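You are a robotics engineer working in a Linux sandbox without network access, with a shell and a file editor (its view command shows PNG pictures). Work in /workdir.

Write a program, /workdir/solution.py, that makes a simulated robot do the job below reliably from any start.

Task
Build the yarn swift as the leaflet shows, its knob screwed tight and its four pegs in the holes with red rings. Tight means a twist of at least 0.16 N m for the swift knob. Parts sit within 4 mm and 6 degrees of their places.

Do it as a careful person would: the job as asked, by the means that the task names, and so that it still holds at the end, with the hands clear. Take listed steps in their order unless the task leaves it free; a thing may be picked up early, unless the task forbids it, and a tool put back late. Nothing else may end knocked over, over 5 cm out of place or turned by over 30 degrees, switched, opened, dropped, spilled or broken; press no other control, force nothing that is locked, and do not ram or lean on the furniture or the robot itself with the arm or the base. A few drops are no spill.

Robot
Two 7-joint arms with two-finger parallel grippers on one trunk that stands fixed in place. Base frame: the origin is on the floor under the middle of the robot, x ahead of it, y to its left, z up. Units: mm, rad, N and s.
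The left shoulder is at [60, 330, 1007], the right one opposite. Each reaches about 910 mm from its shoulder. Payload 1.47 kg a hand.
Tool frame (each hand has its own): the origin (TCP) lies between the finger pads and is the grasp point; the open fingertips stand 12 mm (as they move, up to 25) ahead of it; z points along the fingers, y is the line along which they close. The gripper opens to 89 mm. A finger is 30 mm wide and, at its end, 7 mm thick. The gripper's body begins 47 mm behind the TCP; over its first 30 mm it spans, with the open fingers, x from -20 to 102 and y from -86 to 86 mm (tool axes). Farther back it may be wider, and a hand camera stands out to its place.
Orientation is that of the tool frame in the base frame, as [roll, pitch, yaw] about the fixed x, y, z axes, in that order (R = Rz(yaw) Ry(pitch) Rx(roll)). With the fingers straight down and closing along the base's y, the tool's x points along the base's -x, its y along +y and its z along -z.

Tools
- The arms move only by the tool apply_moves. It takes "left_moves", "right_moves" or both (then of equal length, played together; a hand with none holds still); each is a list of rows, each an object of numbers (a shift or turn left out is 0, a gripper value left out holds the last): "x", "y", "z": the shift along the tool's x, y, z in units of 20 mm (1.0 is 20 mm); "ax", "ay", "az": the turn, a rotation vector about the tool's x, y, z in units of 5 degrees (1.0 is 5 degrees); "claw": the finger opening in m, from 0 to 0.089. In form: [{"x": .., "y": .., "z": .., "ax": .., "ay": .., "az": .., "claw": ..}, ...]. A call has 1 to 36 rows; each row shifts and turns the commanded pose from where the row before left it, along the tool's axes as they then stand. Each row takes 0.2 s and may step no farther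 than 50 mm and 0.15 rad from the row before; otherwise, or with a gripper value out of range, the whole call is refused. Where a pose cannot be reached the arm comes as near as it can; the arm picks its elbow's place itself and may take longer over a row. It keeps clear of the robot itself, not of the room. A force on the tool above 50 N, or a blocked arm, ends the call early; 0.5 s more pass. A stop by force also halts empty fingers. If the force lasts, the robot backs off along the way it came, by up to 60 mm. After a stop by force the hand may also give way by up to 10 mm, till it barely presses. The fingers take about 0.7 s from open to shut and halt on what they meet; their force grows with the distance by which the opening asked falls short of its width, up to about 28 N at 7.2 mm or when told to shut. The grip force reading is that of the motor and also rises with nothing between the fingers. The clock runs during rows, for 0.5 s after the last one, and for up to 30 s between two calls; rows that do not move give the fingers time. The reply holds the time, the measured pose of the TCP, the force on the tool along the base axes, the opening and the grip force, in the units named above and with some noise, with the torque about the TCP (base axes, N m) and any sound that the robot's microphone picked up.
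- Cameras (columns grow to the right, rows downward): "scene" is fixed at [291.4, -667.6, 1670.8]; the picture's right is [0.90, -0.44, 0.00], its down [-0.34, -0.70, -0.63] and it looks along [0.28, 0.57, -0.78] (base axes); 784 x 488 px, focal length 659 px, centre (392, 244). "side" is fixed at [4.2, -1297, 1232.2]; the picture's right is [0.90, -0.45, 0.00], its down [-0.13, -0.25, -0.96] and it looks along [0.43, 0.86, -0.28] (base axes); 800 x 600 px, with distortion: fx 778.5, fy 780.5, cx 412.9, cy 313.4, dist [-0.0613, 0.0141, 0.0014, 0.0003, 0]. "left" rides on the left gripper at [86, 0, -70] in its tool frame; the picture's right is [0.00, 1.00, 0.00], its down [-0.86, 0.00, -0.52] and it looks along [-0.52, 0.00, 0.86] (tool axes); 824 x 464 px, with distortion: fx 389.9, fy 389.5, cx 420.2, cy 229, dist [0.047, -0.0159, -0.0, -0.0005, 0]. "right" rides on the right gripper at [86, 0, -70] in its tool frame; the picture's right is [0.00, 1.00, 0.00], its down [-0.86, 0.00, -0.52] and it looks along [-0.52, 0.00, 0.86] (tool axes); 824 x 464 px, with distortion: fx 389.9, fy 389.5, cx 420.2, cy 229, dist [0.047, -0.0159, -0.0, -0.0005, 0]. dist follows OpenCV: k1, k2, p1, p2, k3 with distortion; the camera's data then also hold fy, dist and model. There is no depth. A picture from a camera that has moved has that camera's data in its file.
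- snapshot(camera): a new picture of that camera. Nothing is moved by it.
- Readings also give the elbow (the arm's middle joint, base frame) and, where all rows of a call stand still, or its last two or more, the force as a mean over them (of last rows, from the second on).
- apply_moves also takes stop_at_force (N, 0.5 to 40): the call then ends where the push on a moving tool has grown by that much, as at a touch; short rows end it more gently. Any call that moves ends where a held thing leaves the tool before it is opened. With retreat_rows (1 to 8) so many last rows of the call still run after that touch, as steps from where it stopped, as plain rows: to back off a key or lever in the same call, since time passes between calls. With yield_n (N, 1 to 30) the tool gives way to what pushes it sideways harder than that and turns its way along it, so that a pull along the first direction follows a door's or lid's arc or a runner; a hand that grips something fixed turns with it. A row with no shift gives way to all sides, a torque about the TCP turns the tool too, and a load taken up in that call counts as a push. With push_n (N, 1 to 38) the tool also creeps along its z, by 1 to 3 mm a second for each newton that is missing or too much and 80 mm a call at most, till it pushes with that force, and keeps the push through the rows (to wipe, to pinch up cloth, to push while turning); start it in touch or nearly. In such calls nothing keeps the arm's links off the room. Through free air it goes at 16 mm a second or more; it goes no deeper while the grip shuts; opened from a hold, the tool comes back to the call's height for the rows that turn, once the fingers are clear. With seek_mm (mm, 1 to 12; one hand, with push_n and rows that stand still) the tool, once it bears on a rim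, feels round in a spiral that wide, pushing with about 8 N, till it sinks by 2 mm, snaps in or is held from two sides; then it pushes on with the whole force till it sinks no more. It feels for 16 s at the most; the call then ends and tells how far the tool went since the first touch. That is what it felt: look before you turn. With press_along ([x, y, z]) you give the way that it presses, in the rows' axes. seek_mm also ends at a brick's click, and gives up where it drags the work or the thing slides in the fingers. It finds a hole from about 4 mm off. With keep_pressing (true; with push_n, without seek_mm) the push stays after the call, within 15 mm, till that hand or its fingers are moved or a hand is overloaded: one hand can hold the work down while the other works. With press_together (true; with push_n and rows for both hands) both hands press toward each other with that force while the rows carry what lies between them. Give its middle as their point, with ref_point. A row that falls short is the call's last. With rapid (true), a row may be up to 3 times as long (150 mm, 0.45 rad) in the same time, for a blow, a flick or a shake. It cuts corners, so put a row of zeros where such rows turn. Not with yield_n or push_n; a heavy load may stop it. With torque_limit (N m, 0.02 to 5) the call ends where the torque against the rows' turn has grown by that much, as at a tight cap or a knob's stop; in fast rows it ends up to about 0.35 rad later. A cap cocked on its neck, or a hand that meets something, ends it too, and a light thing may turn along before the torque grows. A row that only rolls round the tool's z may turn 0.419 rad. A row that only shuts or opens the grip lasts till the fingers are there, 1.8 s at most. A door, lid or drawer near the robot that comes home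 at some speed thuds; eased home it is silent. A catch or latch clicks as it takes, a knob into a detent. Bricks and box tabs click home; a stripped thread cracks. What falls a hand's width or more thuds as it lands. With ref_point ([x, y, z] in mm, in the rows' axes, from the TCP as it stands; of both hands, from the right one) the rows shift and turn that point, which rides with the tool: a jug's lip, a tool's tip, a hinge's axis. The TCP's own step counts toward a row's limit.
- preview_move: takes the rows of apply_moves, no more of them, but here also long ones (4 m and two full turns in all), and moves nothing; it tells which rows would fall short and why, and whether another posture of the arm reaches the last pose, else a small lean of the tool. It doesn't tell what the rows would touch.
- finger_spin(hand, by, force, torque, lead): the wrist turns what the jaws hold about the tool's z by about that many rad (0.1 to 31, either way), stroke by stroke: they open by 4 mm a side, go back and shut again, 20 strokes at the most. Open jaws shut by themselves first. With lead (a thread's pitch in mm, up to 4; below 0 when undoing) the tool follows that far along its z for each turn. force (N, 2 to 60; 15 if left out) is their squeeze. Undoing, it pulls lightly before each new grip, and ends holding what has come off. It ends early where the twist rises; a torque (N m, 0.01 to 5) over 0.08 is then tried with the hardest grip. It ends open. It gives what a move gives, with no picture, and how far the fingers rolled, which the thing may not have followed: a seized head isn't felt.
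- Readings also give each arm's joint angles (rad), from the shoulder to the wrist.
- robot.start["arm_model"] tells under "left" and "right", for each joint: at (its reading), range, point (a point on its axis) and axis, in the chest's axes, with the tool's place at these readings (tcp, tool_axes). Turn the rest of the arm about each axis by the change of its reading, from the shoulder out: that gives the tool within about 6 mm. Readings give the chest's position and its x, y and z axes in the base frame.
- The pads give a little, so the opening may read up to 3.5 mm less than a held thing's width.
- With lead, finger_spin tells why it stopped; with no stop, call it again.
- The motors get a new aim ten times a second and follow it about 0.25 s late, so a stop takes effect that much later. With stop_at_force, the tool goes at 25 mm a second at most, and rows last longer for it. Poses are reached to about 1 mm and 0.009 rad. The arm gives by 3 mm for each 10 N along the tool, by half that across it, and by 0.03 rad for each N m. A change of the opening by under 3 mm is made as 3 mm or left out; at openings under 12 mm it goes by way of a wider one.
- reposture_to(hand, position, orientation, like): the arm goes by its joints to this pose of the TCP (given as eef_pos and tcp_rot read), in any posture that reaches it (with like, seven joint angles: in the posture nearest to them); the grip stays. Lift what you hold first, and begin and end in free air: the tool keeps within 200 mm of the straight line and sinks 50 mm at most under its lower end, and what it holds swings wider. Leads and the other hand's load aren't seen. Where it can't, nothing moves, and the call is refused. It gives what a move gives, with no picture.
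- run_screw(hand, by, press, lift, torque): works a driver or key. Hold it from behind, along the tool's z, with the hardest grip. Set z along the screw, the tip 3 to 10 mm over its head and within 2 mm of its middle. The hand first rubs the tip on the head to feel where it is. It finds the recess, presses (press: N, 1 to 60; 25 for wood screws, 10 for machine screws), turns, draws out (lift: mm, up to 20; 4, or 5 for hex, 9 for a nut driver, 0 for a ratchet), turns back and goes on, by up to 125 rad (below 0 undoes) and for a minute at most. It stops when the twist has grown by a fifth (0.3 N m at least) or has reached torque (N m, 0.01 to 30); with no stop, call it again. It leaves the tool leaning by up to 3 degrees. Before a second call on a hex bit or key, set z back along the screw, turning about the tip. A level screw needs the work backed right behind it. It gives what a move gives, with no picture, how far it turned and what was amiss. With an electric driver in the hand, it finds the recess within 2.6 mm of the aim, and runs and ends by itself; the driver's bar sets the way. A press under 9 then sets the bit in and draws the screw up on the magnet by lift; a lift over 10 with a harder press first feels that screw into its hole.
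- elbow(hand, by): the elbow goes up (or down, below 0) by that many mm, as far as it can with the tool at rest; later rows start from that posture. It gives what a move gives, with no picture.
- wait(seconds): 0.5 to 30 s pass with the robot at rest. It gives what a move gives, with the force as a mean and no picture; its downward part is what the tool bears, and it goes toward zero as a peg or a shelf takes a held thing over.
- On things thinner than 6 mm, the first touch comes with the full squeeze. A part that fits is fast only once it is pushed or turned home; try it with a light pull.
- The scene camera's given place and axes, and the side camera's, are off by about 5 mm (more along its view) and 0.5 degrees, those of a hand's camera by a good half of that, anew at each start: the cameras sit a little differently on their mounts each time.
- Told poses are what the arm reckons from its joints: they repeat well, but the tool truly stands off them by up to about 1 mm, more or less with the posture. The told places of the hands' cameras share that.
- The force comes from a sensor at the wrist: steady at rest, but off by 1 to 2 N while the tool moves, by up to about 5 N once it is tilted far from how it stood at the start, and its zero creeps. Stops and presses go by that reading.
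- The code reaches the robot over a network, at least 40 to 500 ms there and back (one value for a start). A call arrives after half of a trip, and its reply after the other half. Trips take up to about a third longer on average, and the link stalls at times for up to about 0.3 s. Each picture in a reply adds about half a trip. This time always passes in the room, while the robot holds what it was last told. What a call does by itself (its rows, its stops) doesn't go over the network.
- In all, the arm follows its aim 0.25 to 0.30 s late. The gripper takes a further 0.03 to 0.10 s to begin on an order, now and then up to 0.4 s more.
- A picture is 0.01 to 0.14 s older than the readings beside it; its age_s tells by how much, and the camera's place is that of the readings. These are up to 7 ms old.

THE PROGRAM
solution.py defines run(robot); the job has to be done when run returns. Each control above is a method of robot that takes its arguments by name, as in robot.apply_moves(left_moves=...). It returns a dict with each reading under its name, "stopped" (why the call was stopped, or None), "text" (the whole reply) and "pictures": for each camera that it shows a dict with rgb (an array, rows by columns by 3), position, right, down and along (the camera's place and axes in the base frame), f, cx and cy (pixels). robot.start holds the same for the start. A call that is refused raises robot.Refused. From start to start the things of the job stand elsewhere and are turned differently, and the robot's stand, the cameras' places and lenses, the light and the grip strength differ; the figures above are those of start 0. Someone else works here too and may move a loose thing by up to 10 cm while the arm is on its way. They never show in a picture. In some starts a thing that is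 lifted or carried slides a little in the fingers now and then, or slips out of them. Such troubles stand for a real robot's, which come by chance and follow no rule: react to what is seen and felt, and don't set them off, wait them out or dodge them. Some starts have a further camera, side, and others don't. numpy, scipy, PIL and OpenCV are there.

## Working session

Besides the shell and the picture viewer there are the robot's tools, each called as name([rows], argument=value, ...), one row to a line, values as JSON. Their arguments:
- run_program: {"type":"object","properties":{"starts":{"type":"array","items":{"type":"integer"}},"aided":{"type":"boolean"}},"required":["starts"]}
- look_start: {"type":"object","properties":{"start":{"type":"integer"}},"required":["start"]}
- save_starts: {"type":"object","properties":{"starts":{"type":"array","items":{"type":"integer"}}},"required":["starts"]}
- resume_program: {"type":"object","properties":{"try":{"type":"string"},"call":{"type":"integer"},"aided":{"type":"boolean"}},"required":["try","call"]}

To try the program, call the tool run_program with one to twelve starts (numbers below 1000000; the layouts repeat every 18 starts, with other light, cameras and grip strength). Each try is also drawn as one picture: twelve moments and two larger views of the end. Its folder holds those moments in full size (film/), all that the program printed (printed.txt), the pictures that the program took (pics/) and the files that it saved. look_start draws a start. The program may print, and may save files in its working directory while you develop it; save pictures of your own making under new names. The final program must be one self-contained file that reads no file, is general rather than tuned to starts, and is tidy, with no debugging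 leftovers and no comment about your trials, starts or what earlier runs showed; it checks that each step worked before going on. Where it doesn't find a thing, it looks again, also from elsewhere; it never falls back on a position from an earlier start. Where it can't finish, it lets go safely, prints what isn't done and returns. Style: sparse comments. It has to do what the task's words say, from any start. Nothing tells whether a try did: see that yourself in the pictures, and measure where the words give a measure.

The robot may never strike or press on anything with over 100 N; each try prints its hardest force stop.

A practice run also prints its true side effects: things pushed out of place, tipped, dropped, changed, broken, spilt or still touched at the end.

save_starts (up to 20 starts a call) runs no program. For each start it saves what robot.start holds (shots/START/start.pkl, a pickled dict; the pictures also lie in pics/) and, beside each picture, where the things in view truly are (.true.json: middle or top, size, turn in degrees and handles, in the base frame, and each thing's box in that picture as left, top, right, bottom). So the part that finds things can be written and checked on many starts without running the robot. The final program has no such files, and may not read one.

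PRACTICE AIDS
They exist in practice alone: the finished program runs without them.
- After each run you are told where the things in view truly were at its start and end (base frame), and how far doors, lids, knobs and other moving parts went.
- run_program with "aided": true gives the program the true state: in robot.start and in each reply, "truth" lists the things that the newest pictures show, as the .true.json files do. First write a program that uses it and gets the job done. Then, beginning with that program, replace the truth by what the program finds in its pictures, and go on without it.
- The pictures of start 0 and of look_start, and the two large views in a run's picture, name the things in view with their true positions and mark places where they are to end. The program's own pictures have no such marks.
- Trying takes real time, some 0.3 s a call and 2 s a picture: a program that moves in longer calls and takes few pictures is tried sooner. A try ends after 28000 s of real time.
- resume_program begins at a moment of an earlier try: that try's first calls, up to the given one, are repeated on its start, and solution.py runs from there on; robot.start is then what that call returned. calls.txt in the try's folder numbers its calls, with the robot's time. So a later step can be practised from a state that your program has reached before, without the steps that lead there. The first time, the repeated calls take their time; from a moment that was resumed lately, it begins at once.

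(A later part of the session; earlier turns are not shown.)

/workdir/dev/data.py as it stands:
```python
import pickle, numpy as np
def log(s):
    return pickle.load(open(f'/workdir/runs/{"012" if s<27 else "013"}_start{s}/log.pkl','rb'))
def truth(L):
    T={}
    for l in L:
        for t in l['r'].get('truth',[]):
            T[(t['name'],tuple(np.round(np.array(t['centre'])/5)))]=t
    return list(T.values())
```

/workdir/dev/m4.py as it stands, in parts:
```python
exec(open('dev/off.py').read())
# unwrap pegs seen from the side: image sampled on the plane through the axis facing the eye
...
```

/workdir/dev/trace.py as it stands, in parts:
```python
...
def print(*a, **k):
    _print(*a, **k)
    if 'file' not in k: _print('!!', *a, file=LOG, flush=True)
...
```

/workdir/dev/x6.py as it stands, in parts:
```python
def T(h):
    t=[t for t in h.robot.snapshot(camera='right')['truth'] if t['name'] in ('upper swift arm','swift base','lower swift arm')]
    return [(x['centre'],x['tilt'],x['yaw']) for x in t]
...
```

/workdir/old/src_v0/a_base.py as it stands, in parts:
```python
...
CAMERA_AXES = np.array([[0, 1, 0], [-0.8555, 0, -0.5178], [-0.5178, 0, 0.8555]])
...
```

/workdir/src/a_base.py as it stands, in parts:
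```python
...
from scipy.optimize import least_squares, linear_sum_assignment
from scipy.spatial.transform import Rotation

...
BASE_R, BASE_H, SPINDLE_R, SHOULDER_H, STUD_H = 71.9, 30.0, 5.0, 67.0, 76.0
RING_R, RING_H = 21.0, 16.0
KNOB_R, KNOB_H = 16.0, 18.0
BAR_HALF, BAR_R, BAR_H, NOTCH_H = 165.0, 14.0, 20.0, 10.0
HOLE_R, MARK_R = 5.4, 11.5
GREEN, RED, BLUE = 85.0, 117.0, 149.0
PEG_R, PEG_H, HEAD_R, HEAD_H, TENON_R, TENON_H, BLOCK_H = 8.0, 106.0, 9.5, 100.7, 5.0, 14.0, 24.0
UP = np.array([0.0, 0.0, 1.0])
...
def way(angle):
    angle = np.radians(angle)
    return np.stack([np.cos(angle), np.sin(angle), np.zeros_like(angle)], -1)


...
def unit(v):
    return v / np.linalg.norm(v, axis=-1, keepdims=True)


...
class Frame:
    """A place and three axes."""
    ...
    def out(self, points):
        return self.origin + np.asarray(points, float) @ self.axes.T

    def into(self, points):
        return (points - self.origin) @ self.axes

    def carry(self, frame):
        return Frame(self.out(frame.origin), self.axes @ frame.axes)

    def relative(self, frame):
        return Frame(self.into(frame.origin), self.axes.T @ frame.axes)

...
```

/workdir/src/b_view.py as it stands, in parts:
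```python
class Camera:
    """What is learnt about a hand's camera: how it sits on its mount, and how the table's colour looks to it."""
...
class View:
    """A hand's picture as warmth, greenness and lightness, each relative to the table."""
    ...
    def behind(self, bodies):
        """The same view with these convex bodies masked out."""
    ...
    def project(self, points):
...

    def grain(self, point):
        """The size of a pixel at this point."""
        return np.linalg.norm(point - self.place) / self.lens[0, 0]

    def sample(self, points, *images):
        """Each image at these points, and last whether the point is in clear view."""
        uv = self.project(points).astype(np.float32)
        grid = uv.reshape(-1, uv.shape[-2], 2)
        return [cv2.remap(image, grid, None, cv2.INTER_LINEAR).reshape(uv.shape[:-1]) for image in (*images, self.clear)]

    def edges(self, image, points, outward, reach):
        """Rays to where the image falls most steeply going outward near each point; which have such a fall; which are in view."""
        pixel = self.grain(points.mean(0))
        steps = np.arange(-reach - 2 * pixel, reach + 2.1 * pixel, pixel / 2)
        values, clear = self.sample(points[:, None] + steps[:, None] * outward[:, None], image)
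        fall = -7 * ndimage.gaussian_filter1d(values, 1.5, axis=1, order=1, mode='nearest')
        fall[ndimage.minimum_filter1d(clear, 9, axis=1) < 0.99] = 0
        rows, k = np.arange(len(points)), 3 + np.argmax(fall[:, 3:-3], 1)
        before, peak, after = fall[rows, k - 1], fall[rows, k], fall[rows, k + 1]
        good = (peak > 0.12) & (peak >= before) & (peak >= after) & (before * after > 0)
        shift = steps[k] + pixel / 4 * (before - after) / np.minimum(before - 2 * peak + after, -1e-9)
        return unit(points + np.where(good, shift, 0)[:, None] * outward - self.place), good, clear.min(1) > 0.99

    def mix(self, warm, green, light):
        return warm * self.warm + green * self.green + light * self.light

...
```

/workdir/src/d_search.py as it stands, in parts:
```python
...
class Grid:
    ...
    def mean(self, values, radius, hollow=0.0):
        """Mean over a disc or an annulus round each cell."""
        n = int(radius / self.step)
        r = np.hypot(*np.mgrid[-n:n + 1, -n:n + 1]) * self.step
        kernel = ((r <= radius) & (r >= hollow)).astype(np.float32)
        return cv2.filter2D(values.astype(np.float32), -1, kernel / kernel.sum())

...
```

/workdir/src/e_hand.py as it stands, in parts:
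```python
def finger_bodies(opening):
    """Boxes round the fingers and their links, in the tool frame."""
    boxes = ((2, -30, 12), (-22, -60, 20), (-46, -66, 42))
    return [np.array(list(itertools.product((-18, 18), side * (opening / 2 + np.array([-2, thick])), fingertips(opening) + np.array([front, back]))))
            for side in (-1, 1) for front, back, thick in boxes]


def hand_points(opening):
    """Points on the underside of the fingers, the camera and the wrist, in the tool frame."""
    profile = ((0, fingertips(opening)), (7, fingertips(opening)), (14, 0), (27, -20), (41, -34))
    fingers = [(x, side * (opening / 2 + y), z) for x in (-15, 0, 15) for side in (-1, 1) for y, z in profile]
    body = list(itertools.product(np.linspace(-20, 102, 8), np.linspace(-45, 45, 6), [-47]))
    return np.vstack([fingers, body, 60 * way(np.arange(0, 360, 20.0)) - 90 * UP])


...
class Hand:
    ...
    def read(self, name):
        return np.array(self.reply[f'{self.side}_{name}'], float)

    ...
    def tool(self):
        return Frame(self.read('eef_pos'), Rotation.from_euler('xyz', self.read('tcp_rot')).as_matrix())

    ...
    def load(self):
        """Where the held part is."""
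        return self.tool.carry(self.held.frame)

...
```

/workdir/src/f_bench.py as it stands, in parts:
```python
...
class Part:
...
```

View /workdir/v/a.png

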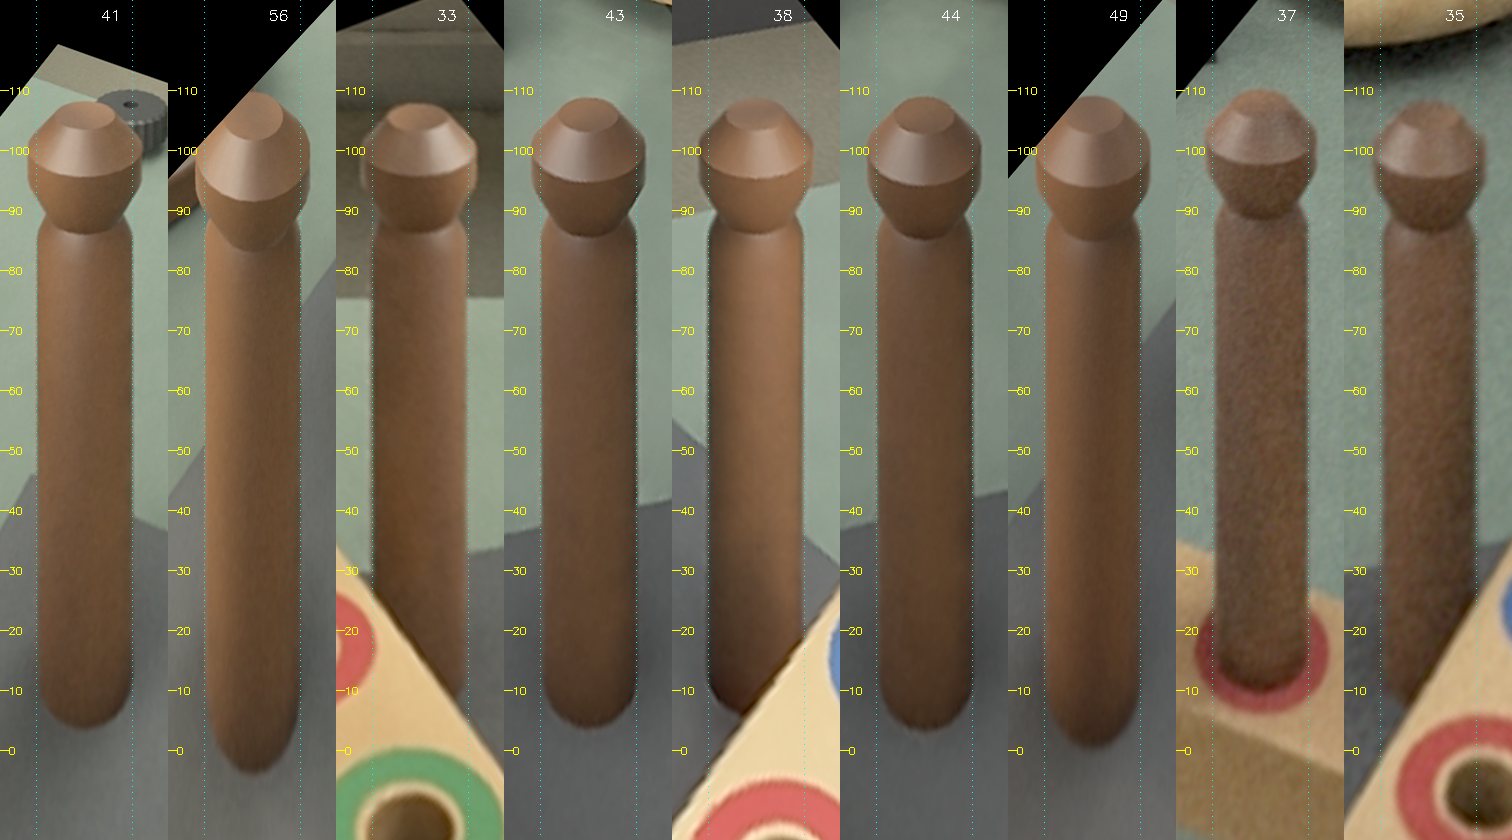

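```bash
cd /workdir; cp -r src old/src_v1; cat > src/c_fit.py <<'E'
# Mixes of warmth, greenness and lightness in which a material stands out from what lies round it.
WALNUT, BEECH, WHITE, BLACK, SHADE = (0.7, -3, -0.3), (1, -1, 0.4), (-1, -3, 1), (-1, -3, -1), (0, 0, -1)
PAINT = {GREEN: (-0.6, 2, 0), RED: (0, -2, 0), BLUE: (-0.7, 0, 0)}
FIXED = 1e-3


def lathe(*profile):
    """Points on a round body, from its radii and heights."""
    return np.vstack([radius * way(np.arange(0, 360, 10.0)) + UP * z for radius, z in profile])


def block(start, end, low, high):
    return np.array(list(itertools.product(np.linspace(start, end, 9), (-BAR_R, BAR_R), (low, high))))


# An outline is a colour, points, and at each point the outward and the tangent direction.
def rim(colour, radius, z, x=0.0, count=24):
    spokes = way(np.arange(count) * 360 / count)
    return colour, [x, 0, z] + radius * spokes, spokes, np.cross(UP, spokes)


def silhouette(colour, bodies, eye, count):
    """The outline of these convex bodies together, as seen from the eye."""
    edges, cones = [], []
    for body in bodies:
        hull = ConvexHull(np.vstack([eye, body]))
        touching = (hull.simplices == 0).any(1)
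        edges.append(hull.points[np.sort(hull.simplices[touching])[:, 1:]])
        cones.append(hull.equations[touching])
    start, end = np.vstack(edges).transpose(1, 0, 2)
    spans = np.linalg.norm(np.cross(unit(start - eye), unit(end - eye)), axis=1)
    share, k = np.modf(np.interp(np.linspace(0, spans.sum(), 2 * count + 1)[1::2], np.r_[0, np.cumsum(spans)], np.arange(len(spans) + 1)))
    k = k.astype(int)
    points, outward = start[k] + share[:, None] * (end - start)[k], np.vstack(cones)[k, :3]
    free = np.all([((points + outward) @ cone[:, :3].T + cone[:, 3]).max(1) > 0.5 for cone in cones], 0)
    return colour, points[free], outward[free], unit(end - start)[k[free]]


class Kind:
    """A sort of part: its convex bodies, the circles on its upper and under side, and how high it sits on the swift."""

    def __init__(self, name, colour, bodies, marks=(), undermarks=(), seat=0.0):
        self.name, self.colour, self.bodies, self.marks, self.undermarks, self.seat = name, colour, bodies, marks, undermarks, seat
        self.points = np.vstack(bodies)
        length, self.width, self.height = np.ptp(self.points, axis=0)
        self.long = length > 2 * self.width

    def shape(self, eye):
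        def rise(mark):
            return unit(eye - mark[1].mean(0))[2]
        marks = [mark for mark in self.marks if rise(mark) > 0.3] + [mark for mark in self.undermarks if rise(mark) < -0.3]
        return [silhouette(self.colour, self.bodies, eye, 60 + 20 * len(self.bodies)), *marks]


def disc(name, colour, bore, seat, *profile):
    return Kind(name, colour, [lathe(*profile)], [rim(SHADE, bore, profile[-1][1])], [rim(SHADE, bore, 0.0)], seat)


def bar(name, low, high):
    bodies = [block(-BAR_HALF, -NOTCH_R, 0, BAR_H), block(-NOTCH_R, NOTCH_R, low, high), block(NOTCH_R, BAR_HALF, 0, BAR_H)]
    paint = [rim(PAINT[r], MARK_R, BAR_H, side * r) for r in PAINT for side in (-1, 1)]
    return Kind(name, BEECH, bodies, [rim(SHADE, HOLE_R, high), *paint], [rim(SHADE, HOLE_R, low)], BASE_H + RING_H)


BASE = Kind('base', WALNUT, [lathe((71.3, 3), (BASE_R, 16.5), (50, BASE_H)), lathe((5, BASE_H), (5, SHOULDER_H), (3, STUD_H))])
RING = disc('bearing ring', WHITE, 5.3, BASE_H, (21, 0), (21, RING_H))
LOWER, UPPER = bar('lower arm', 0, NOTCH_H), bar('upper arm', NOTCH_H, BAR_H)
KNOB = disc('knob', BLACK, 2.7, SHOULDER_H, (15.7, 0), (15.7, 18))
PEG = Kind('peg', WALNUT, [lathe((4.3, 0), (5, 1), (5, TENON_H)), lathe((8, TENON_H), (8, 50), (8, 86), (6, 90)),
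                           lathe((6, 90), (9.5, 97), (9.5, 101), (5, 106))], seat=LOWER.seat + BAR_H - TENON_H)


def fit(views, shape, frame, slack, reach):
    """Moves a part's frame till its outlines lie on edges in the views. Slack is how freely it may shift (mm) and turn (degrees).

    Also gives how many points of the outline were met, and how many were in view."""
    stiffness = np.diag(1 / np.r_[slack[:3], np.radians(slack[3:])] ** 2)
    moved, met, visible = np.zeros(6), 0, 0
    for span in (reach, reach / 2, 1.0, 1.0):
        rows, visible = [], 0
        for view in views:
            for colour, points, outward, tangent in shape(frame.into(view.place)):
                world = frame.out(points)
                if len(points) and view.sample(world)[0].any():
                    rays, good, clear = view.edges(view.mix(*colour), world, outward @ frame.axes.T, span)
                    normals = unit(np.cross(rays, tangent @ frame.axes.T))
                    rows.append(np.c_[points, normals, normals @ view.place, 0.1 + 0.4 * view.grain(world)][good])
                    visible += np.sum(clear | good)
        rows = np.vstack(rows + [np.zeros((0, 8))])
        if len(rows) < 8:
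            return frame, 0, visible
        points, normals, level, grain = rows[:, :3], rows[:, 3:6], rows[:, 6], rows[:, 7]
        for tolerance in np.geomspace(span + 0.1, 0.1, 6):
            miss = np.sum(frame.out(points) * normals, 1) - level
            weight = 1 / (grain ** 2 + (miss * grain / (grain + tolerance)) ** 2)
            slope = np.c_[normals @ frame.axes, np.cross(points, normals @ frame.axes)]
            step = -np.linalg.solve(slope.T * weight @ slope + stiffness, slope.T * weight @ miss + stiffness @ moved)
            moved += step
            frame = frame.carry(Frame(step[:3], Rotation.from_rotvec(step[3:]).as_matrix()))
        met = np.sum(np.abs(miss) < 2 * grain)
    return frame, met, visible
E
python3 - <<'E'
import re
p='/workdir/src/a_base.py'; s=open(p).read()
s=s.replace("from scipy.spatial.transform","from scipy.spatial import ConvexHull\nfrom scipy.spatial.transform")
s=s.replace("BAR_HALF, BAR_R, BAR_H, NOTCH_H = 165.0, 14.0, 20.0, 10.0","BAR_HALF, BAR_R, BAR_H, NOTCH_R, NOTCH_H = 165.0, 14.0, 20.0, 14.5, 10.0")
open(p,'w').write(s)
p='/workdir/src/b_view.py'; s=open(p).read()
a=s.index("    def grain"); b=s.index("    def sample")
s=s[:a]+'''    def grain(self, points):
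        """The size of a pixel at these points."""
        return np.linalg.norm(points - self.place, axis=-1) / self.lens[0, 0]

'''+s[b:]
a=s.index("        pixel = self.grain(points.mean(0))"); b=s.index("    def mix")
s=s[:a]+'''        pixel = self.grain(points)[:, None]
        extent = reach / np.median(pixel) + 2
        steps = np.arange(-extent, extent + 0.1, 0.5)
        values, clear = self.sample(points[:, None] + (steps * pixel)[..., None] * outward[:, None], image)
        fall = -7 * ndimage.gaussian_filter1d(values, 1.5, axis=1, order=1, mode='nearest')
        fall[ndimage.minimum_filter1d(clear, 9, axis=1) < 0.99] = 0
        rows, k = np.arange(len(points)), 3 + np.argmax(fall[:, 3:-3], 1)
        before, peak, after = fall[rows, k - 1], fall[rows, k], fall[rows, k + 1]
        good = (peak > 0.12) & (peak >= before) & (peak >= after) & (before * after > 0)
        shift = steps[k] + (before - after) / np.minimum(before - 2 * peak + after, -1e-9) / 4
        return unit(points + np.where(good, shift, 0)[:, None] * pixel * outward - self.place), good, clear.min(1) > 0.99

'''+s[b:]
open(p,'w').write(s)
E
cat > dev/off.py <<'E'
import sys,time,glob; sys.path.insert(0,'dev')
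from data import *
for f in sorted(glob.glob('src/[a-%s]_*.py'%globals().get('UPTO','f'))): exec(open(f).read())
np.set_printoptions(suppress=True,precision=2,linewidth=200)
CAMERA_AT = np.array([86.0, 0.0, -70.0]); CAMERA_AXES = np.array([[0, 1, 0], [-0.8555, 0, -0.5178], [-0.5178, 0, 0.8555]])
def mkview(pic,cam,op=88.8):
    v=View(pic,cam); axes=v.told[1].T@CAMERA_AXES; tool=Frame(v.told[0]-axes@CAMERA_AT,axes); v.rgb=pic['rgb']
    return v.behind(map(tool.out,finger_bodies(op)))
import pickle,os
from PIL import Image
def looks(run):
    """Views of a traced run."""
    d=glob.glob(f'runs/{run}*')[0]; L=pickle.load(open(d+'/looks.pkl','rb'))
    files=[f for f in sorted(glob.glob(d+'/pics/*.png'),key=lambda f:int(os.path.basename(f).split('_')[0])) if not os.path.basename(f).startswith('000')][-len(L):]
    assert len(files)==len(L),(len(files),len(L))
    for l,f in zip(L,files): l['file']=f
    return L
KINDS={k.name:k for k in (BASE,RING,LOWER,UPPER,KNOB,PEG)}
def view_of(l,L=None,mask=True):
    cam=Camera(); cam.mount=l['mount'] if L is None else [m['mount'] for m in L if m['side']==l['side']][-1]; cam.table=l['table']
    rgb=np.array(Image.open(l['file']).convert('RGB')); v=View(dict(l['pic'],rgb=rgb),cam); tool=Frame(*l['tool']); v.rgb=rgb
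    v=v.behind(map(tool.out,finger_bodies(l['opening'])))
    if mask and l['held']: v=v.behind(Part(KINDS[l['held'][0]],tool.carry(Frame(*l['held'][1:]))).bodies(1.5))
    return v
def draw(v,items,scale=2,crop=None):
    im=cv2.resize((v.rgb[...,::-1]*(0.7+0.3*v.clear[...,None])).astype(np.uint8),None,fx=scale,fy=scale,interpolation=cv2.INTER_CUBIC); pts=[]
    for shape,frame in items:
        for _,p,_,_ in shape(frame.into(v.place)):
            for uv in v.project(frame.out(p)):
                uv=uv*scale+(scale-1)/2; pts.append(uv); cv2.circle(im,tuple(np.round(uv*8).astype(int)),9,(0,255,255),-1,cv2.LINE_AA,3)
    if crop:
        c=np.clip(np.median(pts,0).astype(int),crop,np.array(im.shape[1::-1])-crop); im=im[c[1]-crop:c[1]+crop,c[0]-crop:c[0]+crop]
    return im
def sheet(ims,cols,name='v/a.png'):
    ims=list(ims)+[np.zeros_like(ims[0])]*(-len(ims)%cols)
    cv2.imwrite(name,np.vstack([np.hstack(ims[i:i+cols]) for i in range(0,len(ims),cols)]))
E
cat > dev/t13.py <<'E'
UPTO='c'
exec(open('dev/off.py').read())
s=open('src/e_hand.py').read(); exec(s[:s.index('def hand_points')])
R={};ims={}
for run in ['023_start36']+[f'024_start{i}' for i in range(37,43)]:
    L=looks(run); last=None
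    for i,l in enumerate(L):
        if not l['held'] or l['tool'][0][2]>1000 or (l['held'][1]==last).all(): continue
        last=l['held'][1]
        kind=KINDS[l['held'][0]]; tool=Frame(*l['tool']); v=view_of(l,mask=False); f0=tool.carry(Frame(*l['held'][1:]))
        slack=np.array([8,2,8,.7,5,.7 if kind.long else FIXED])
        f,met,vis=max((fit([v],kind.shape,Frame(f0.origin-UP*d,f0.axes),slack,3) for d in (0,4,8)),key=lambda r:2*r[1]-r[2])
        c=f0.out(UP*kind.height/2); t=min(l['truth'],key=lambda t:np.linalg.norm(t['centre']-c))
        R.setdefault(kind.name,[]).append(f"{run[-2:]} {l['side'][0]} x{l['held'][1][0]:4.0f} moved {f0.into(f.origin)} rot {Rotation.from_matrix(f0.relative(f).axes).as_rotvec(degrees=True)} {met}/{vis} truth {(t['centre']-c)@f0.axes}")
        if len(ims.setdefault(kind.name,[]))<2: ims[kind.name].append(draw(v,[(kind.shape,f)],1.5)[:,470:790])
for k in R: print(k); print('\n'.join(R[k]))
sheet(sum(ims.values(),[]),5)
E
time python3 dev/t13.py
```

```text
bearing ring
36 r x   0 moved [-0.78 -0.13 -1.06] rot [-0.21 -0.73 -0.01] 70/71 truth [-0.3  -0.82 -1.27]
37 l x  -0 moved [-0.45 -0.99 -0.5 ] rot [ 0.31 -0.8  -0.04] 72/73 truth [ 0.43  0.16 -0.62]
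38 l x  -0 moved [-0.43 -0.35 -0.7 ] rot [ 0.22 -0.78 -0.  ] 71/73 truth [ 0.61 -0.32 -0.83]
39 l x  -1 moved [-0.89  1.53 -0.77] rot [-0.11 -0.63  0.05] 69/70 truth [ 1.08  0.09 -0.  ]
40 r x  -0 moved [-0.62  0.34 -1.02] rot [-0.17 -1.25 -0.  ] 70/70 truth [-0.   -0.22 -1.15]
41 l x  -0 moved [-0.61 -1.25 -3.71] rot [ 0.18 -0.45 -0.  ] 66/69 truth [-1.11  0.03 -3.97]
42 l x  -0 moved [-0.61 -0.44 -1.06] rot [ 0.12 -0.84 -0.01] 72/72 truth [-1.14  0.52 -1.06]
lower arm
36 l x  45 moved [ 0.27 -1.27  0.42] rot [ 0.01 -0.2  -0.  ] 67/73 truth [ 0.36 -0.05 -0.95]
37 l x  -0 moved [ 0.37 -1.42 -0.17] rot [-0.18 -0.41 -0.13] 52/57 truth [ 0.24 -0.11 -0.72]
38 l x  -0 moved [ 0.45 -0.8  -0.  ] rot [-0.12 -0.38  0.01] 48/53 truth [ 1.04 -0.44 -0.22]
39 l x  -0 moved [-1.37  0.9  -0.19] rot [-0.03  0.31  0.01] 51/57 truth [ 0.36 -0.59 -0.1 ]
40 r x  -0 moved [-0.33  0.06 -3.69] rot [-0.33 -0.34  0.17] 49/60 truth [-0.92 -0.78 -3.95]
41 l x  -0 moved [ 0.52 -0.91 -0.44] rot [ 0.21 -0.36 -0.16] 55/58 truth [-0.64  0.13 -0.48]
upper arm
36 r x  60 moved [0.11 0.15 0.14] rot [-0.3   0.35 -0.17] 74/81 truth [-0.03 -0.   -0.84]
37 r x  36 moved [ 0.3   0.41 -0.23] rot [-0.18  0.52 -0.01] 53/59 truth [ 0.66 -0.26 -1.14]
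38 r x  36 moved [ 0.73 -0.38  0.07] rot [0.11 0.39 0.07] 57/66 truth [-0.94  0.44 -0.66]
39 r x  35 moved [0.54 0.03 0.19] rot [-0.26  0.34 -0.09] 54/65 truth [ 0.92 -0.69 -0.21]
41 r x  36 moved [-0.14 -1.13  0.73] rot [ 0.02 -0.07  0.01] 57/63 truth [ 0.84 -0.32 -0.25]
knob
36 r x  -1 moved [-10.41  -0.66  -5.68] rot [-0.24 13.06 -0.16] 43/68 truth [-0.33 -0.26 -1.27]
37 l x  -0 moved [-14.3   -1.43 -12.35] rot [-0.32  3.1   0.19] 33/66 truth [-0.38  0.25 -1.83]
38 r x  -1 moved [-10.73  -0.76  -9.22] rot [-0.09 -0.48  0.07] 50/66 truth [-0.94  0.22 -1.02]
39 l x   1 moved [-5.72  2.   -3.64] rot [0.07 0.52 0.05] 39/68 truth [ 0.15 -0.31  0.09]
41 r x   0 moved [ 7.33 -0.51  5.64] rot [-0.22 -5.44  0.02] 35/61 truth [ 0.6  -0.59 -0.38]
peg
36 l x  -0 moved [ -9.16  -1.06 -13.29] rot [ 1.05  2.99 -0.1 ] 13/19 truth [ 1.06 -0.15 -0.77]
36 r x   0 moved [-5.95  0.05 -9.08] rot [-0.09  1.71  0.21] 17/19 truth [-0.18 -0.6  -0.36]
36 r x -14 moved [-2.94  0.3  -9.71] rot [ 0.1  -4.26  0.05] 9/11 truth [ 0.36  0.14 -0.86]
36 l x -27 moved [ -4.56   0.7  -33.35] rot [ -1.51 -13.28   0.03] 15/26 truth [ 0.85  0.   -0.97]
37 r x  -0 moved [ 1.01 -0.43  3.84] rot [0.81 3.5  0.18] 10/17 truth [ 0.14 -0.22 -0.92]
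37 r x  -0 moved [2.07 0.04 5.03] rot [-0.72  3.22 -0.25] 16/19 truth [ 0.88 -0.91 -1.13]
37 r x   0 moved [-1.39  0.19 -8.4 ] rot [  2.03 -10.86   0.21] 17/29 truth [ 0.78 -0.52 -0.33]
37 r x  -0 moved [-3.39  0.01 -3.66] rot [0.26 2.32 0.23] 18/18 truth [ 0.4  -0.23 -0.42]
38 r x  -1 moved [-1.67  0.16 -1.03] rot [ 0.06  1.91 -0.01] 14/16 truth [-1.38  0.61 -1.22]
38 r x   0 moved [-1.9  -0.   -1.61] rot [ 0.16  2.39 -0.  ] 17/19 truth [-1.24  0.29 -1.02]
38 r x   0 moved [-2.02 -0.31 -1.56] rot [0.25 2.45 0.02] 18/20 truth [-1.   -0.14 -1.33]
38 r x -26 moved [0. 0. 0.] rot [0. 0. 0.] 0/4 truth [-0.61  0.52 -0.72]
39 l x   0 moved [-5.17  1.55 -6.69] rot [-0.42  1.1   0.03] 19/24 truth [ 0.19 -0.47 -0.4 ]
39 r x  -0 moved [16.02 -1.51 19.94] rot [ 0.12 -3.78  0.01] 14/19 truth [ 0.75 -0.59  0.2 ]
39 l x   0 moved [-5.07  1.28 -5.68] rot [ 0.15  2.41 -0.09] 18/19 truth [ 1.   -0.28  0.1 ]
39 l x -38 moved [ 5.24  2.48 -0.15] rot [-0.53 -3.67 -0.13] 13/19 truth [-0.53 -0.    0.7 ]
41 l x   0 moved [-3.22 -0.8  -5.2 ] rot [ 0.08  1.54 -0.07] 19/20 truth [-0.08  0.06 -0.08]
41 r x  -1 moved [ 0.09 -0.71 -5.09] rot [ 0.29 -5.27 -0.14] 15/17 truth [ 0.69 -0.58 -2.98]
41 r x  -1 moved [ 9.53 -1.44 12.57] rot [ 0.36 -6.45 -0.01] 9/15 truth [-0.01 -0.29 -0.37]
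41 r x -15 moved [-0.05 -0.01 -4.  ] rot [0. 0. 0.] 0/8 truth [ 1.17 -0.31 -1.49]
real	0m2.861s
user	0m2.981s
sys	0m0.080s
```

View /workdir/v/a.png

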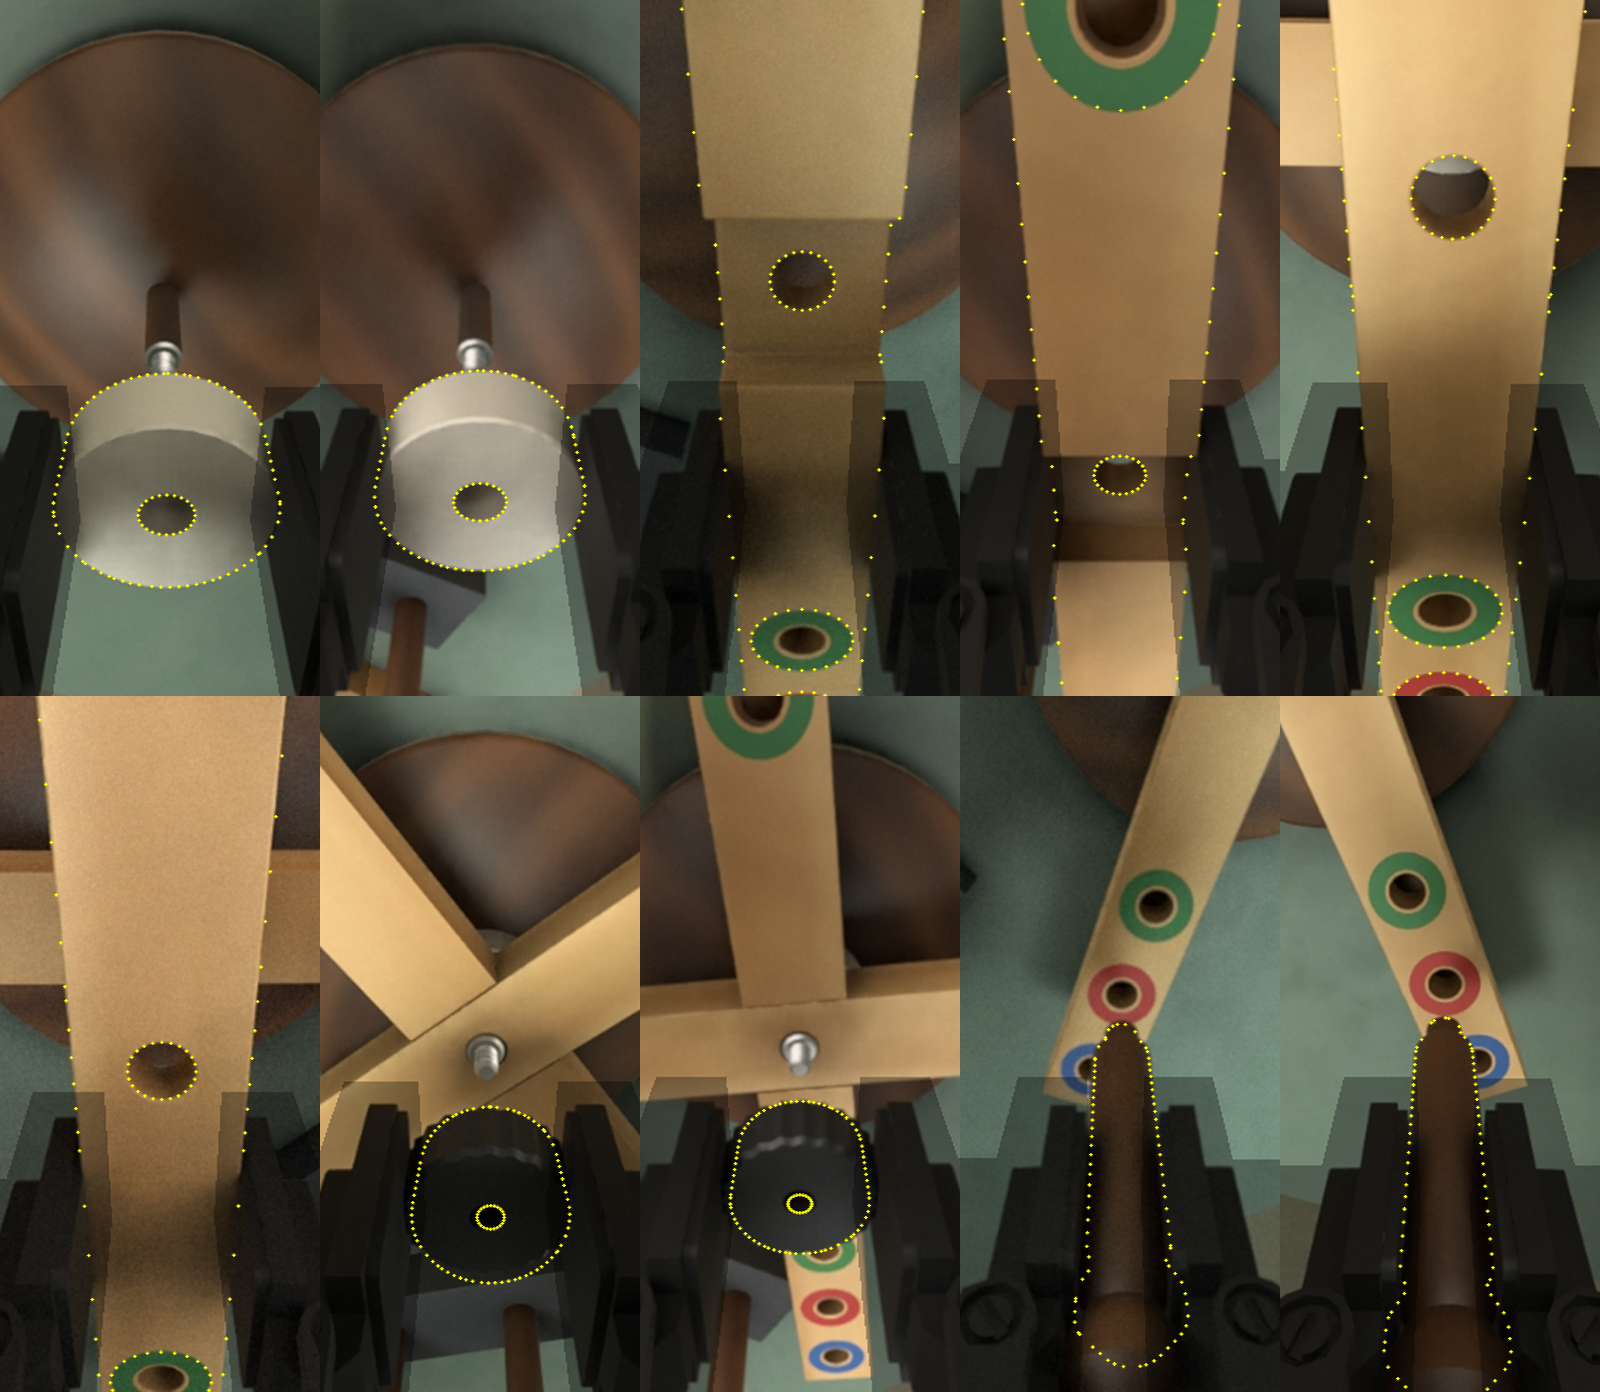

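```bash
cd /workdir; cat > dev/t13.py <<'E'
UPTO='c'
exec(open('dev/off.py').read())
s=open('src/e_hand.py').read(); exec(s[:s.index('def hand_points')])
R={};ims={}
for run in ['023_start36']+[f'024_start{i}' for i in range(37,43)]:
    L=looks(run); last=None
    for i,l in enumerate(L):
        if not l['held'] or l['tool'][0][2]>1000 or (l['held'][1]==last).all(): continue
        last=l['held'][1]
        kind=KINDS[l['held'][0]]; tool=Frame(*l['tool']); v=view_of(l,mask=False); f0=tool.carry(Frame(*l['held'][1:])); v.clear[:]=1
        if kind not in (KNOB,PEG): continue
        c=f0.out(UP*kind.height/2); t=min(l['truth'],key=lambda t:np.linalg.norm(t['centre']-c)); s=''
        for slack in ([.01,2,8,.01,.01,FIXED],[8,2,8,.3,5 if kind is PEG else .01,FIXED]):
            f,met,vis=max((fit([v],kind.shape,Frame(f0.origin-UP*d,f0.axes),np.array(slack),3) for d in (0,4,8)),key=lambda r:2*r[1]-r[2])
            s+=f" | {f0.into(f.origin)} p{Rotation.from_matrix(f0.relative(f).axes).as_rotvec(degrees=True)[1]:.1f} {met}/{vis}"
            if slack[0]<1 and len(ims.setdefault(kind.name,[]))<5: ims[kind.name].append(draw(v,[(kind.shape,f)],2)[380:,700:990])
        R.setdefault(kind.name,[]).append(f"{run[-2:]} {l['side'][0]} x{l['held'][1][0]:4.0f} {s} truth z {((t['centre']-c)@f0.axes)[2]:.1f}")
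for k in R: print(k); print('\n'.join(R[k]))
sheet([(255*(i/255)**.6).astype(np.uint8) for i in sum(ims.values(),[])],5)
E
time python3 dev/t13.py
```

```text
knob
36 r x  -1  | [-0.02  0.25 -0.94] p-0.0 55/104 | [-0.87  0.25 -1.56] p0.0 59/104 truth z -1.3
37 l x  -0  | [-0.   -1.23 -0.72] p-0.0 60/104 | [-0.87 -1.25 -1.42] p-0.0 61/104 truth z -1.8
38 r x  -1  | [ 0.   -0.42 -1.17] p0.0 59/104 | [ 0.81 -0.42 -0.59] p0.0 63/104 truth z -1.0
39 l x   1  | [-0.01  1.65  0.91] p-0.0 61/104 | [-0.9   1.74  0.26] p-0.0 65/104 truth z 0.1
41 r x   0  | [-0.   -0.78 -0.31] p-0.0 61/104 | [-0.65 -0.78 -0.82] p-0.0 61/104 truth z -0.4
peg
36 l x  -0  | [-0.01 -1.17 -3.94] p-0.0 33/79 | [-3.78 -1.3  -4.82] p-1.4 54/75 truth z -0.8
36 r x   0  | [-0.   -0.02 -0.7 ] p-0.0 33/71 | [-3.44  0.01 -4.78] p-1.2 60/74 truth z -0.4
36 r x -14  | [ 0.01 -0.01 -1.95] p-0.0 43/71 | [-2.6   0.24 -6.35] p-0.5 59/70 truth z -0.9
36 l x -27  | [-0.02 -0.89 -4.21] p-0.0 34/77 | [-4.68 -0.72  0.53] p3.5 41/68 truth z -1.0
37 r x  -0  | [-0.   -0.58 -6.6 ] p-0.0 31/73 | [-2.98 -0.47 -4.02] p-0.8 45/71 truth z -0.9
37 r x  -0  | [-0.    0.05 -0.62] p0.0 42/69 | [-4.6  -0.03 -7.09] p1.6 54/73 truth z -1.1
37 r x   0  | [-0.   -0.23 -1.35] p-0.0 49/72 | [-2.62 -0.32 -4.41] p-0.7 61/73 truth z -0.3
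37 r x  -0  | [-0.01 -0.2  -0.26] p0.0 45/72 | [-2.63 -0.13 -2.37] p0.0 59/72 truth z -0.4
38 r x  -1  | [-0.   -0.11 -0.4 ] p0.0 48/73 | [-1.97  0.19 -1.76] p0.6 60/72 truth z -1.2
38 r x   0  | [-0.01 -0.03 -0.97] p-0.0 53/71 | [-2.76 -0.05 -3.95] p-0.1 69/75 truth z -1.0
38 r x   0  | [-0.   -0.47 -0.86] p-0.0 41/71 | [-3.19 -0.36 -4.7 ] p-0.7 71/77 truth z -1.3
38 r x -26  | [-0.02 -0.38 -0.32] p0.0 49/65 | [-0.4  -0.42  0.2 ] p0.8 53/67 truth z -0.7
39 l x   0  | [0.01 1.7  0.01] p-0.0 34/75 | [-3.85  1.61 -4.56] p-0.7 65/75 truth z -0.4
39 r x  -0  | [-0.   -0.03 -0.93] p-0.0 41/73 | [-3.76  0.83 -6.31] p-1.1 51/80 truth z 0.2
39 l x   0  | [-0.    1.14 -0.1 ] p-0.0 36/74 | [-3.72  1.25 -4.66] p-1.1 67/77 truth z 0.1
39 l x -38  | [0.   1.79 2.05] p-0.0 38/74 | [ 4.78 -0.1   1.62] p-2.9 42/76 truth z 0.7
41 l x   0  | [-0.   -0.99 -0.74] p-0.0 51/70 | [-2.7  -0.78 -4.29] p-0.5 68/75 truth z -0.1
41 r x  -1  | [-0.01 -0.98 -3.44] p0.0 49/72 | [-1.07 -0.83 -3.84] p0.6 53/74 truth z -3.0
41 r x  -1  | [-0.03 -0.49 -4.19] p-0.0 27/75 | [-2.89 -0.48 -4.65] p-1.9 56/74 truth z -0.4
41 r x -15  | [-0.1  -0.85 -4.02] p0.0 47/70 | [-1.59 -0.66 -3.57] p1.1 54/71 truth z -1.5
real	0m3.221s
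user	0m3.302s
sys	0m0.103s
```

View /workdir/v/a.png

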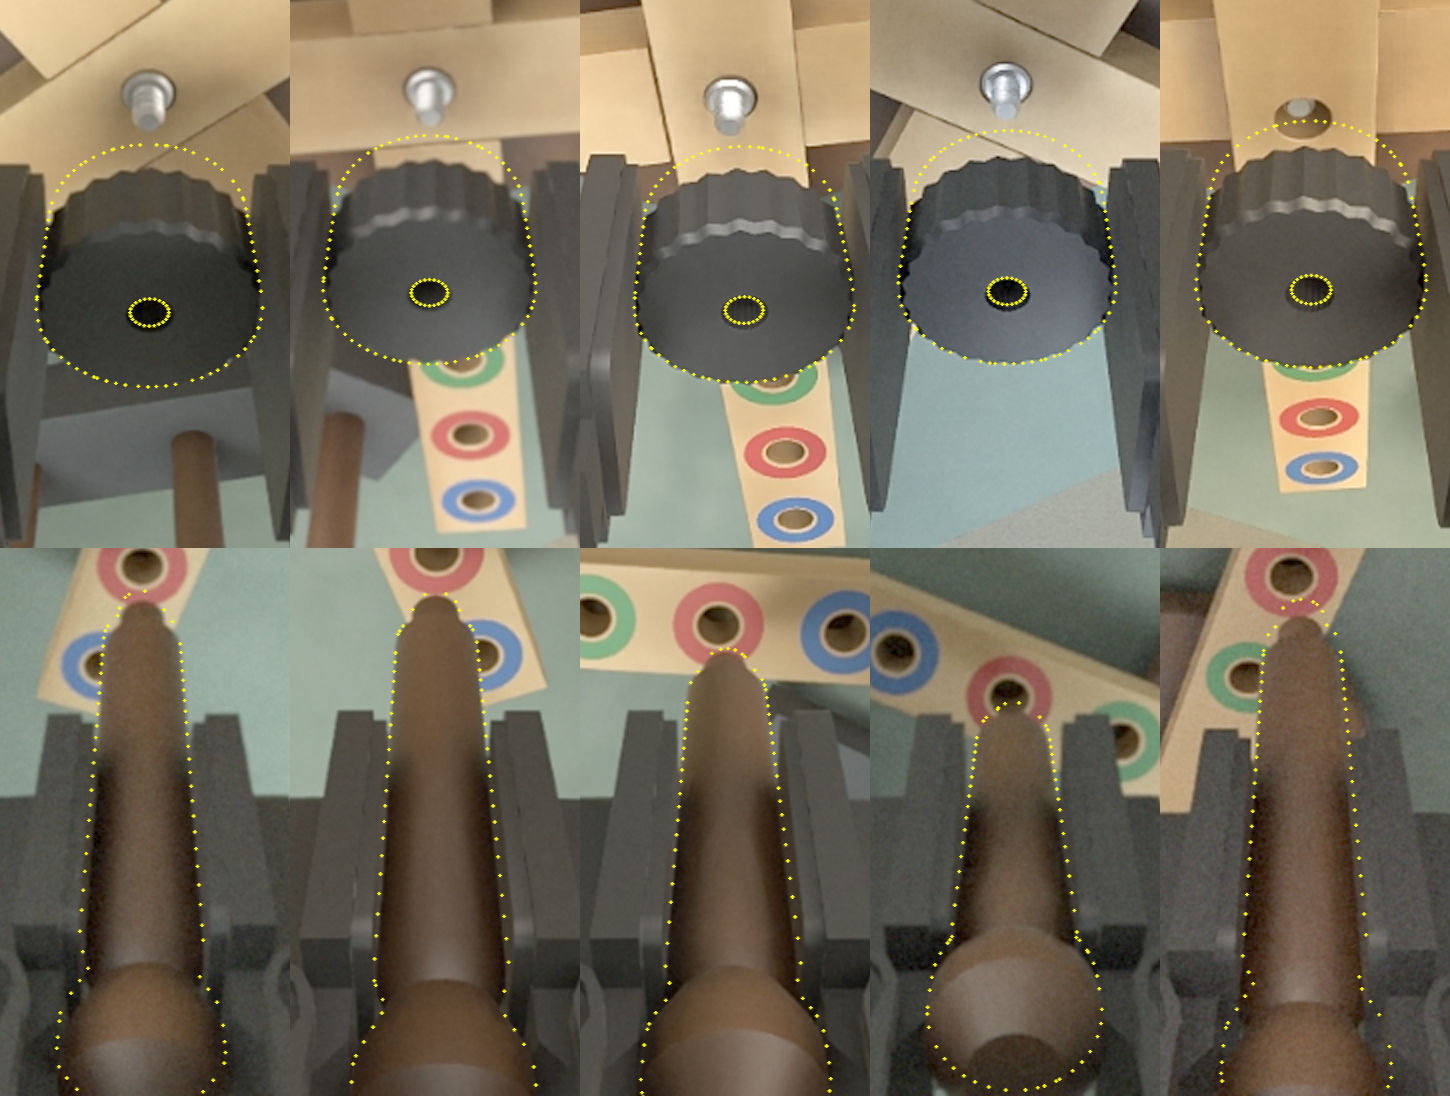

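```bash
cd /workdir; python3 - <<'E'
p='/workdir/src/c_fit.py'; s=open(p).read()
s=s.replace("(21, 0), (21, RING_H))","(20.5, 0), (21, 0.5), (21, 15.5), (20.5, RING_H))")
s=s.replace("2.7, SHOULDER_H, (15.7, 0), (15.7, 18))","3.0, SHOULDER_H, (9, 0), (15.7, 4), (15.7, 18))")
s=s.replace("60 + 20 * len(self.bodies)","20 + 60 * len(self.bodies)")
open(p,'w').write(s)
E
cat > dev/t13.py <<'E'
UPTO='c'
exec(open('dev/off.py').read())
s=open('src/e_hand.py').read(); exec(s[:s.index('def hand_points')])
R={};ims={}
for run in ['023_start36']+[f'024_start{i}' for i in range(37,43)]:
    L=looks(run); last=None
    for i,l in enumerate(L):
        if not l['held'] or l['tool'][0][2]>1000 or (l['held'][1]==last).all(): continue
        last=l['held'][1]
        kind=KINDS[l['held'][0]]; tool=Frame(*l['tool']); v=view_of(l,mask=False); f0=tool.carry(Frame(*l['held'][1:]))
        if kind.long: continue
        c=f0.out(UP*kind.height/2); t=min(l['truth'],key=lambda t:np.linalg.norm(t['centre']-c)); s=''
        for slack in ([.05,2,8,.05,.05,FIXED],[.3,2,8,.3,.3,FIXED],[3,2,8,.3,2,FIXED]):
            f,met,vis=max((fit([v],kind.shape,Frame(f0.origin-UP*d,f0.axes),np.array(slack),3) for d in (0,4,8)),key=lambda r:2*r[1]-r[2])
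            s+=f" | {f0.into(f.origin).round(1)} p{Rotation.from_matrix(f0.relative(f).axes).as_rotvec(degrees=True)[1]:.1f} {met}/{vis}"
        R.setdefault(kind.name,[]).append(f"{run[-2:]}{l['side'][0]} {s} tz {((t['centre']-c)@f0.axes)[2]:.1f}".replace('  ',' '))
for k in R: print(k); print('\n'.join(R[k]))
E
time python3 dev/t13.py
```

```text
bearing ring
36r | [-0. -0.1 -0.2] p-0.0 71/72 | [-0.1 -0.1 -0.3] p-0.1 71/72 | [-0.1 -0.1 -0.3] p-0.1 71/72 tz -1.3
37l | [ 0. -1.  0.1] p0.0 70/70 | [ 0.2 -1.  0.3] p-0.0 70/71 | [ 0.3 -1.  0.4] p-0.1 70/71 tz -0.6
38l | [ 0. -0.4 -0. ] p0.0 69/71 | [ 0.2 -0.4 0.1] p-0.0 69/71 | [ 0.2 -0.4 0.2] p-0.1 70/71 tz -0.8
39l | [-0.  1.5 0.3] p-0.0 71/71 | [-0.1 1.5 0.2] p-0.1 71/71 | [-0.1 1.5 0.2] p-0.1 69/69 tz -0.0
40r | [-0.  0.4 -0.3] p-0.0 71/71 | [-0.1 0.4 -0.3] p-0.3 70/70 | [ 0.1 0.4 -0.2] p-0.6 70/70 tz -1.2
41l | [ 0. -1.3 -3. ] p0.0 65/68 | [ 0.1 -1.3 -2.8] p0.1 65/69 | [ 0.1 -1.3 -2.8] p0.2 65/68 tz -4.0
42l | [ 0. -0.5 -0.3] p-0.0 69/69 | [ 0.1 -0.5 -0.2] p-0.1 70/70 | [ 0.2 -0.5 -0.1] p-0.2 70/70 tz -1.1
knob
36r | [-0.1 0.2 -0.6] p-0.0 35/66 | [-1.8 0.2 -2. ] p-0.8 49/64 | [-4.4 0.2 -4.1] p0.7 62/66 tz -1.3
37l | [-0. -1.3 -0.3] p-0.0 27/67 | [-1.6 -1.3 -1.8] p-0.7 38/67 | [-5.4 -1.2 -5.3] p-0.6 56/66 tz -1.8
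38r | [-0. -0.5 -0.9] p-0.0 45/66 | [-1.4 -0.5 -2. ] p-0.8 51/67 | [-3.4 -0.5 -3.7] p-0.1 60/68 tz -1.0
39l | [-0.  1.7 1.1] p-0.0 33/66 | [-1.9 1.8 -0.4] p-1.1 49/67 | [-5.  1.6 -3.1] p-0.9 67/68 tz 0.1
41r | [-0. -0.5 -0. ] p-0.0 31/67 | [-2. -0.8 -1.6] p-1.2 47/67 | [-4.1 -0.8 -3.7] p-1.3 56/65 tz -0.4
peg
36l | [-0. -1.  3.3] p0.0 13/26 | [-0.2 -1.1 1.7] p0.0 16/29 | [ -7.1 -1.2 -11.4] p0.3 25/35 tz -0.8
36r | [-0.  0.  1.3] p0.0 22/28 | [-0.2 0.  0.8] p0.1 23/29 | [-5.6 0. -8.7] p0.7 23/28 tz -0.4
36r | [ 0.  0.6 -0.1] p-0.0 10/15 | [-0.1 0.5 -0.1] p-0.1 11/15 | [-1.1 0.5 -4.8] p-2.5 14/18 tz -0.9
36l | [-0.  2.4 -3.6] p0.0 8/28 | [ 0.2 2.2 -7.5] p-0.1 14/34 | [-4.7 2.6 -3.2] p2.6 11/24 tz -1.0
37r | [ 0. -0.9 1.1] p0.0 15/27 | [ 0.1 -1.  0.8] p0.1 16/27 | [ 1.8 -0.9 4.5] p1.4 14/24 tz -0.9
37r | [0. 0.2 0.5] p0.0 22/30 | [0. 0. 0.6] p0.2 20/28 | [3.1 0.3 6.6] p2.7 21/30 tz -1.1
37r | [-0. -0.3 0.2] p-0.0 23/27 | [-0.3 -0.3 -0.2] p0.0 26/30 | [-6.2 -0.4 -8.5] p7.5 33/44 tz -0.3
37r | [-0. -0.1 1.7] p0.0 28/29 | [-0.2 -0.  1.3] p0.1 29/29 | [-2.8 0. -2.7] p2.3 31/31 tz -0.4
38r | [-0.  0.2 1.3] p0.0 22/25 | [-0.3 0.2 0.9] p0.1 25/28 | [-2.2 0.2 -1.7] p2.2 24/27 tz -1.2
38r | [-0. -0.  0.8] p0.0 25/28 | [-0.2 -0.  0.4] p0.1 26/29 | [-1.7 -0. -1.6] p1.5 25/29 tz -1.0
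38r | [-0. -0.3 1.2] p0.0 27/28 | [-0.2 -0.3 1. ] p0.1 28/29 | [-1.9 -0.3 -1.6] p1.9 30/31 tz -1.3
38r | [ -0.  -0.4 -27.6] p-0.0 18/41 | [ -0.  -0.9 -27.9] p0.1 23/35 | [-0.3 -0.1 -0.2] p3.4 9/17 tz -0.7
39l | [-0.  1.8 2.5] p-0.0 23/29 | [-0.3 1.7 1.8] p0.0 24/31 | [-4.6 1.6 -5.6] p1.0 29/33 tz -0.4
39r | [-0. -3. -8.9] p0.0 20/48 | [-0.2 0.7 1.4] p-0.0 13/28 | [14.5 -1.6 21.2] p2.3 21/28 tz 0.2
39l | [-0.  1.2 2.6] p0.0 24/27 | [-0.3 1.3 2.1] p0.0 22/24 | [-5.8 1.2 -7.2] p1.9 29/32 tz 0.1
39l | [0. 4.1 1.7] p-0.0 14/30 | [0.4 2. 1.1] p-0.1 13/23 | [ 6.6 3.3 10.2] p-0.7 17/25 tz 0.7
41l | [-0. -0.9 0.4] p0.0 28/29 | [-0.3 -0.8 -0.1] p0.0 27/28 | [-2.8 -0.8 -4.5] p1.3 31/33 tz -0.1
41r | [-0. -0.8 -2.3] p-0.0 21/25 | [-0.2 -0.8 -2.6] p-0.1 22/27 | [-0.1 -0.8 -5.6] p-5.3 26/31 tz -3.0
41r | [-0. -0.5 2.1] p0.0 16/23 | [-0.1 -0.6 1.9] p0.0 17/23 | [ 5.4 -1.7 5.9] p0.0 12/27 tz -0.4
41r | [ 0. -0.7 -0.4] p0.0 0/12 | [ 0. -0.7 -0.4] p0.0 0/12 | [ 4.4 -3.9 -0.7] p-1.2 6/17 tz -1.5
real	0m4.180s
user	0m4.296s
sys	0m0.068s
```

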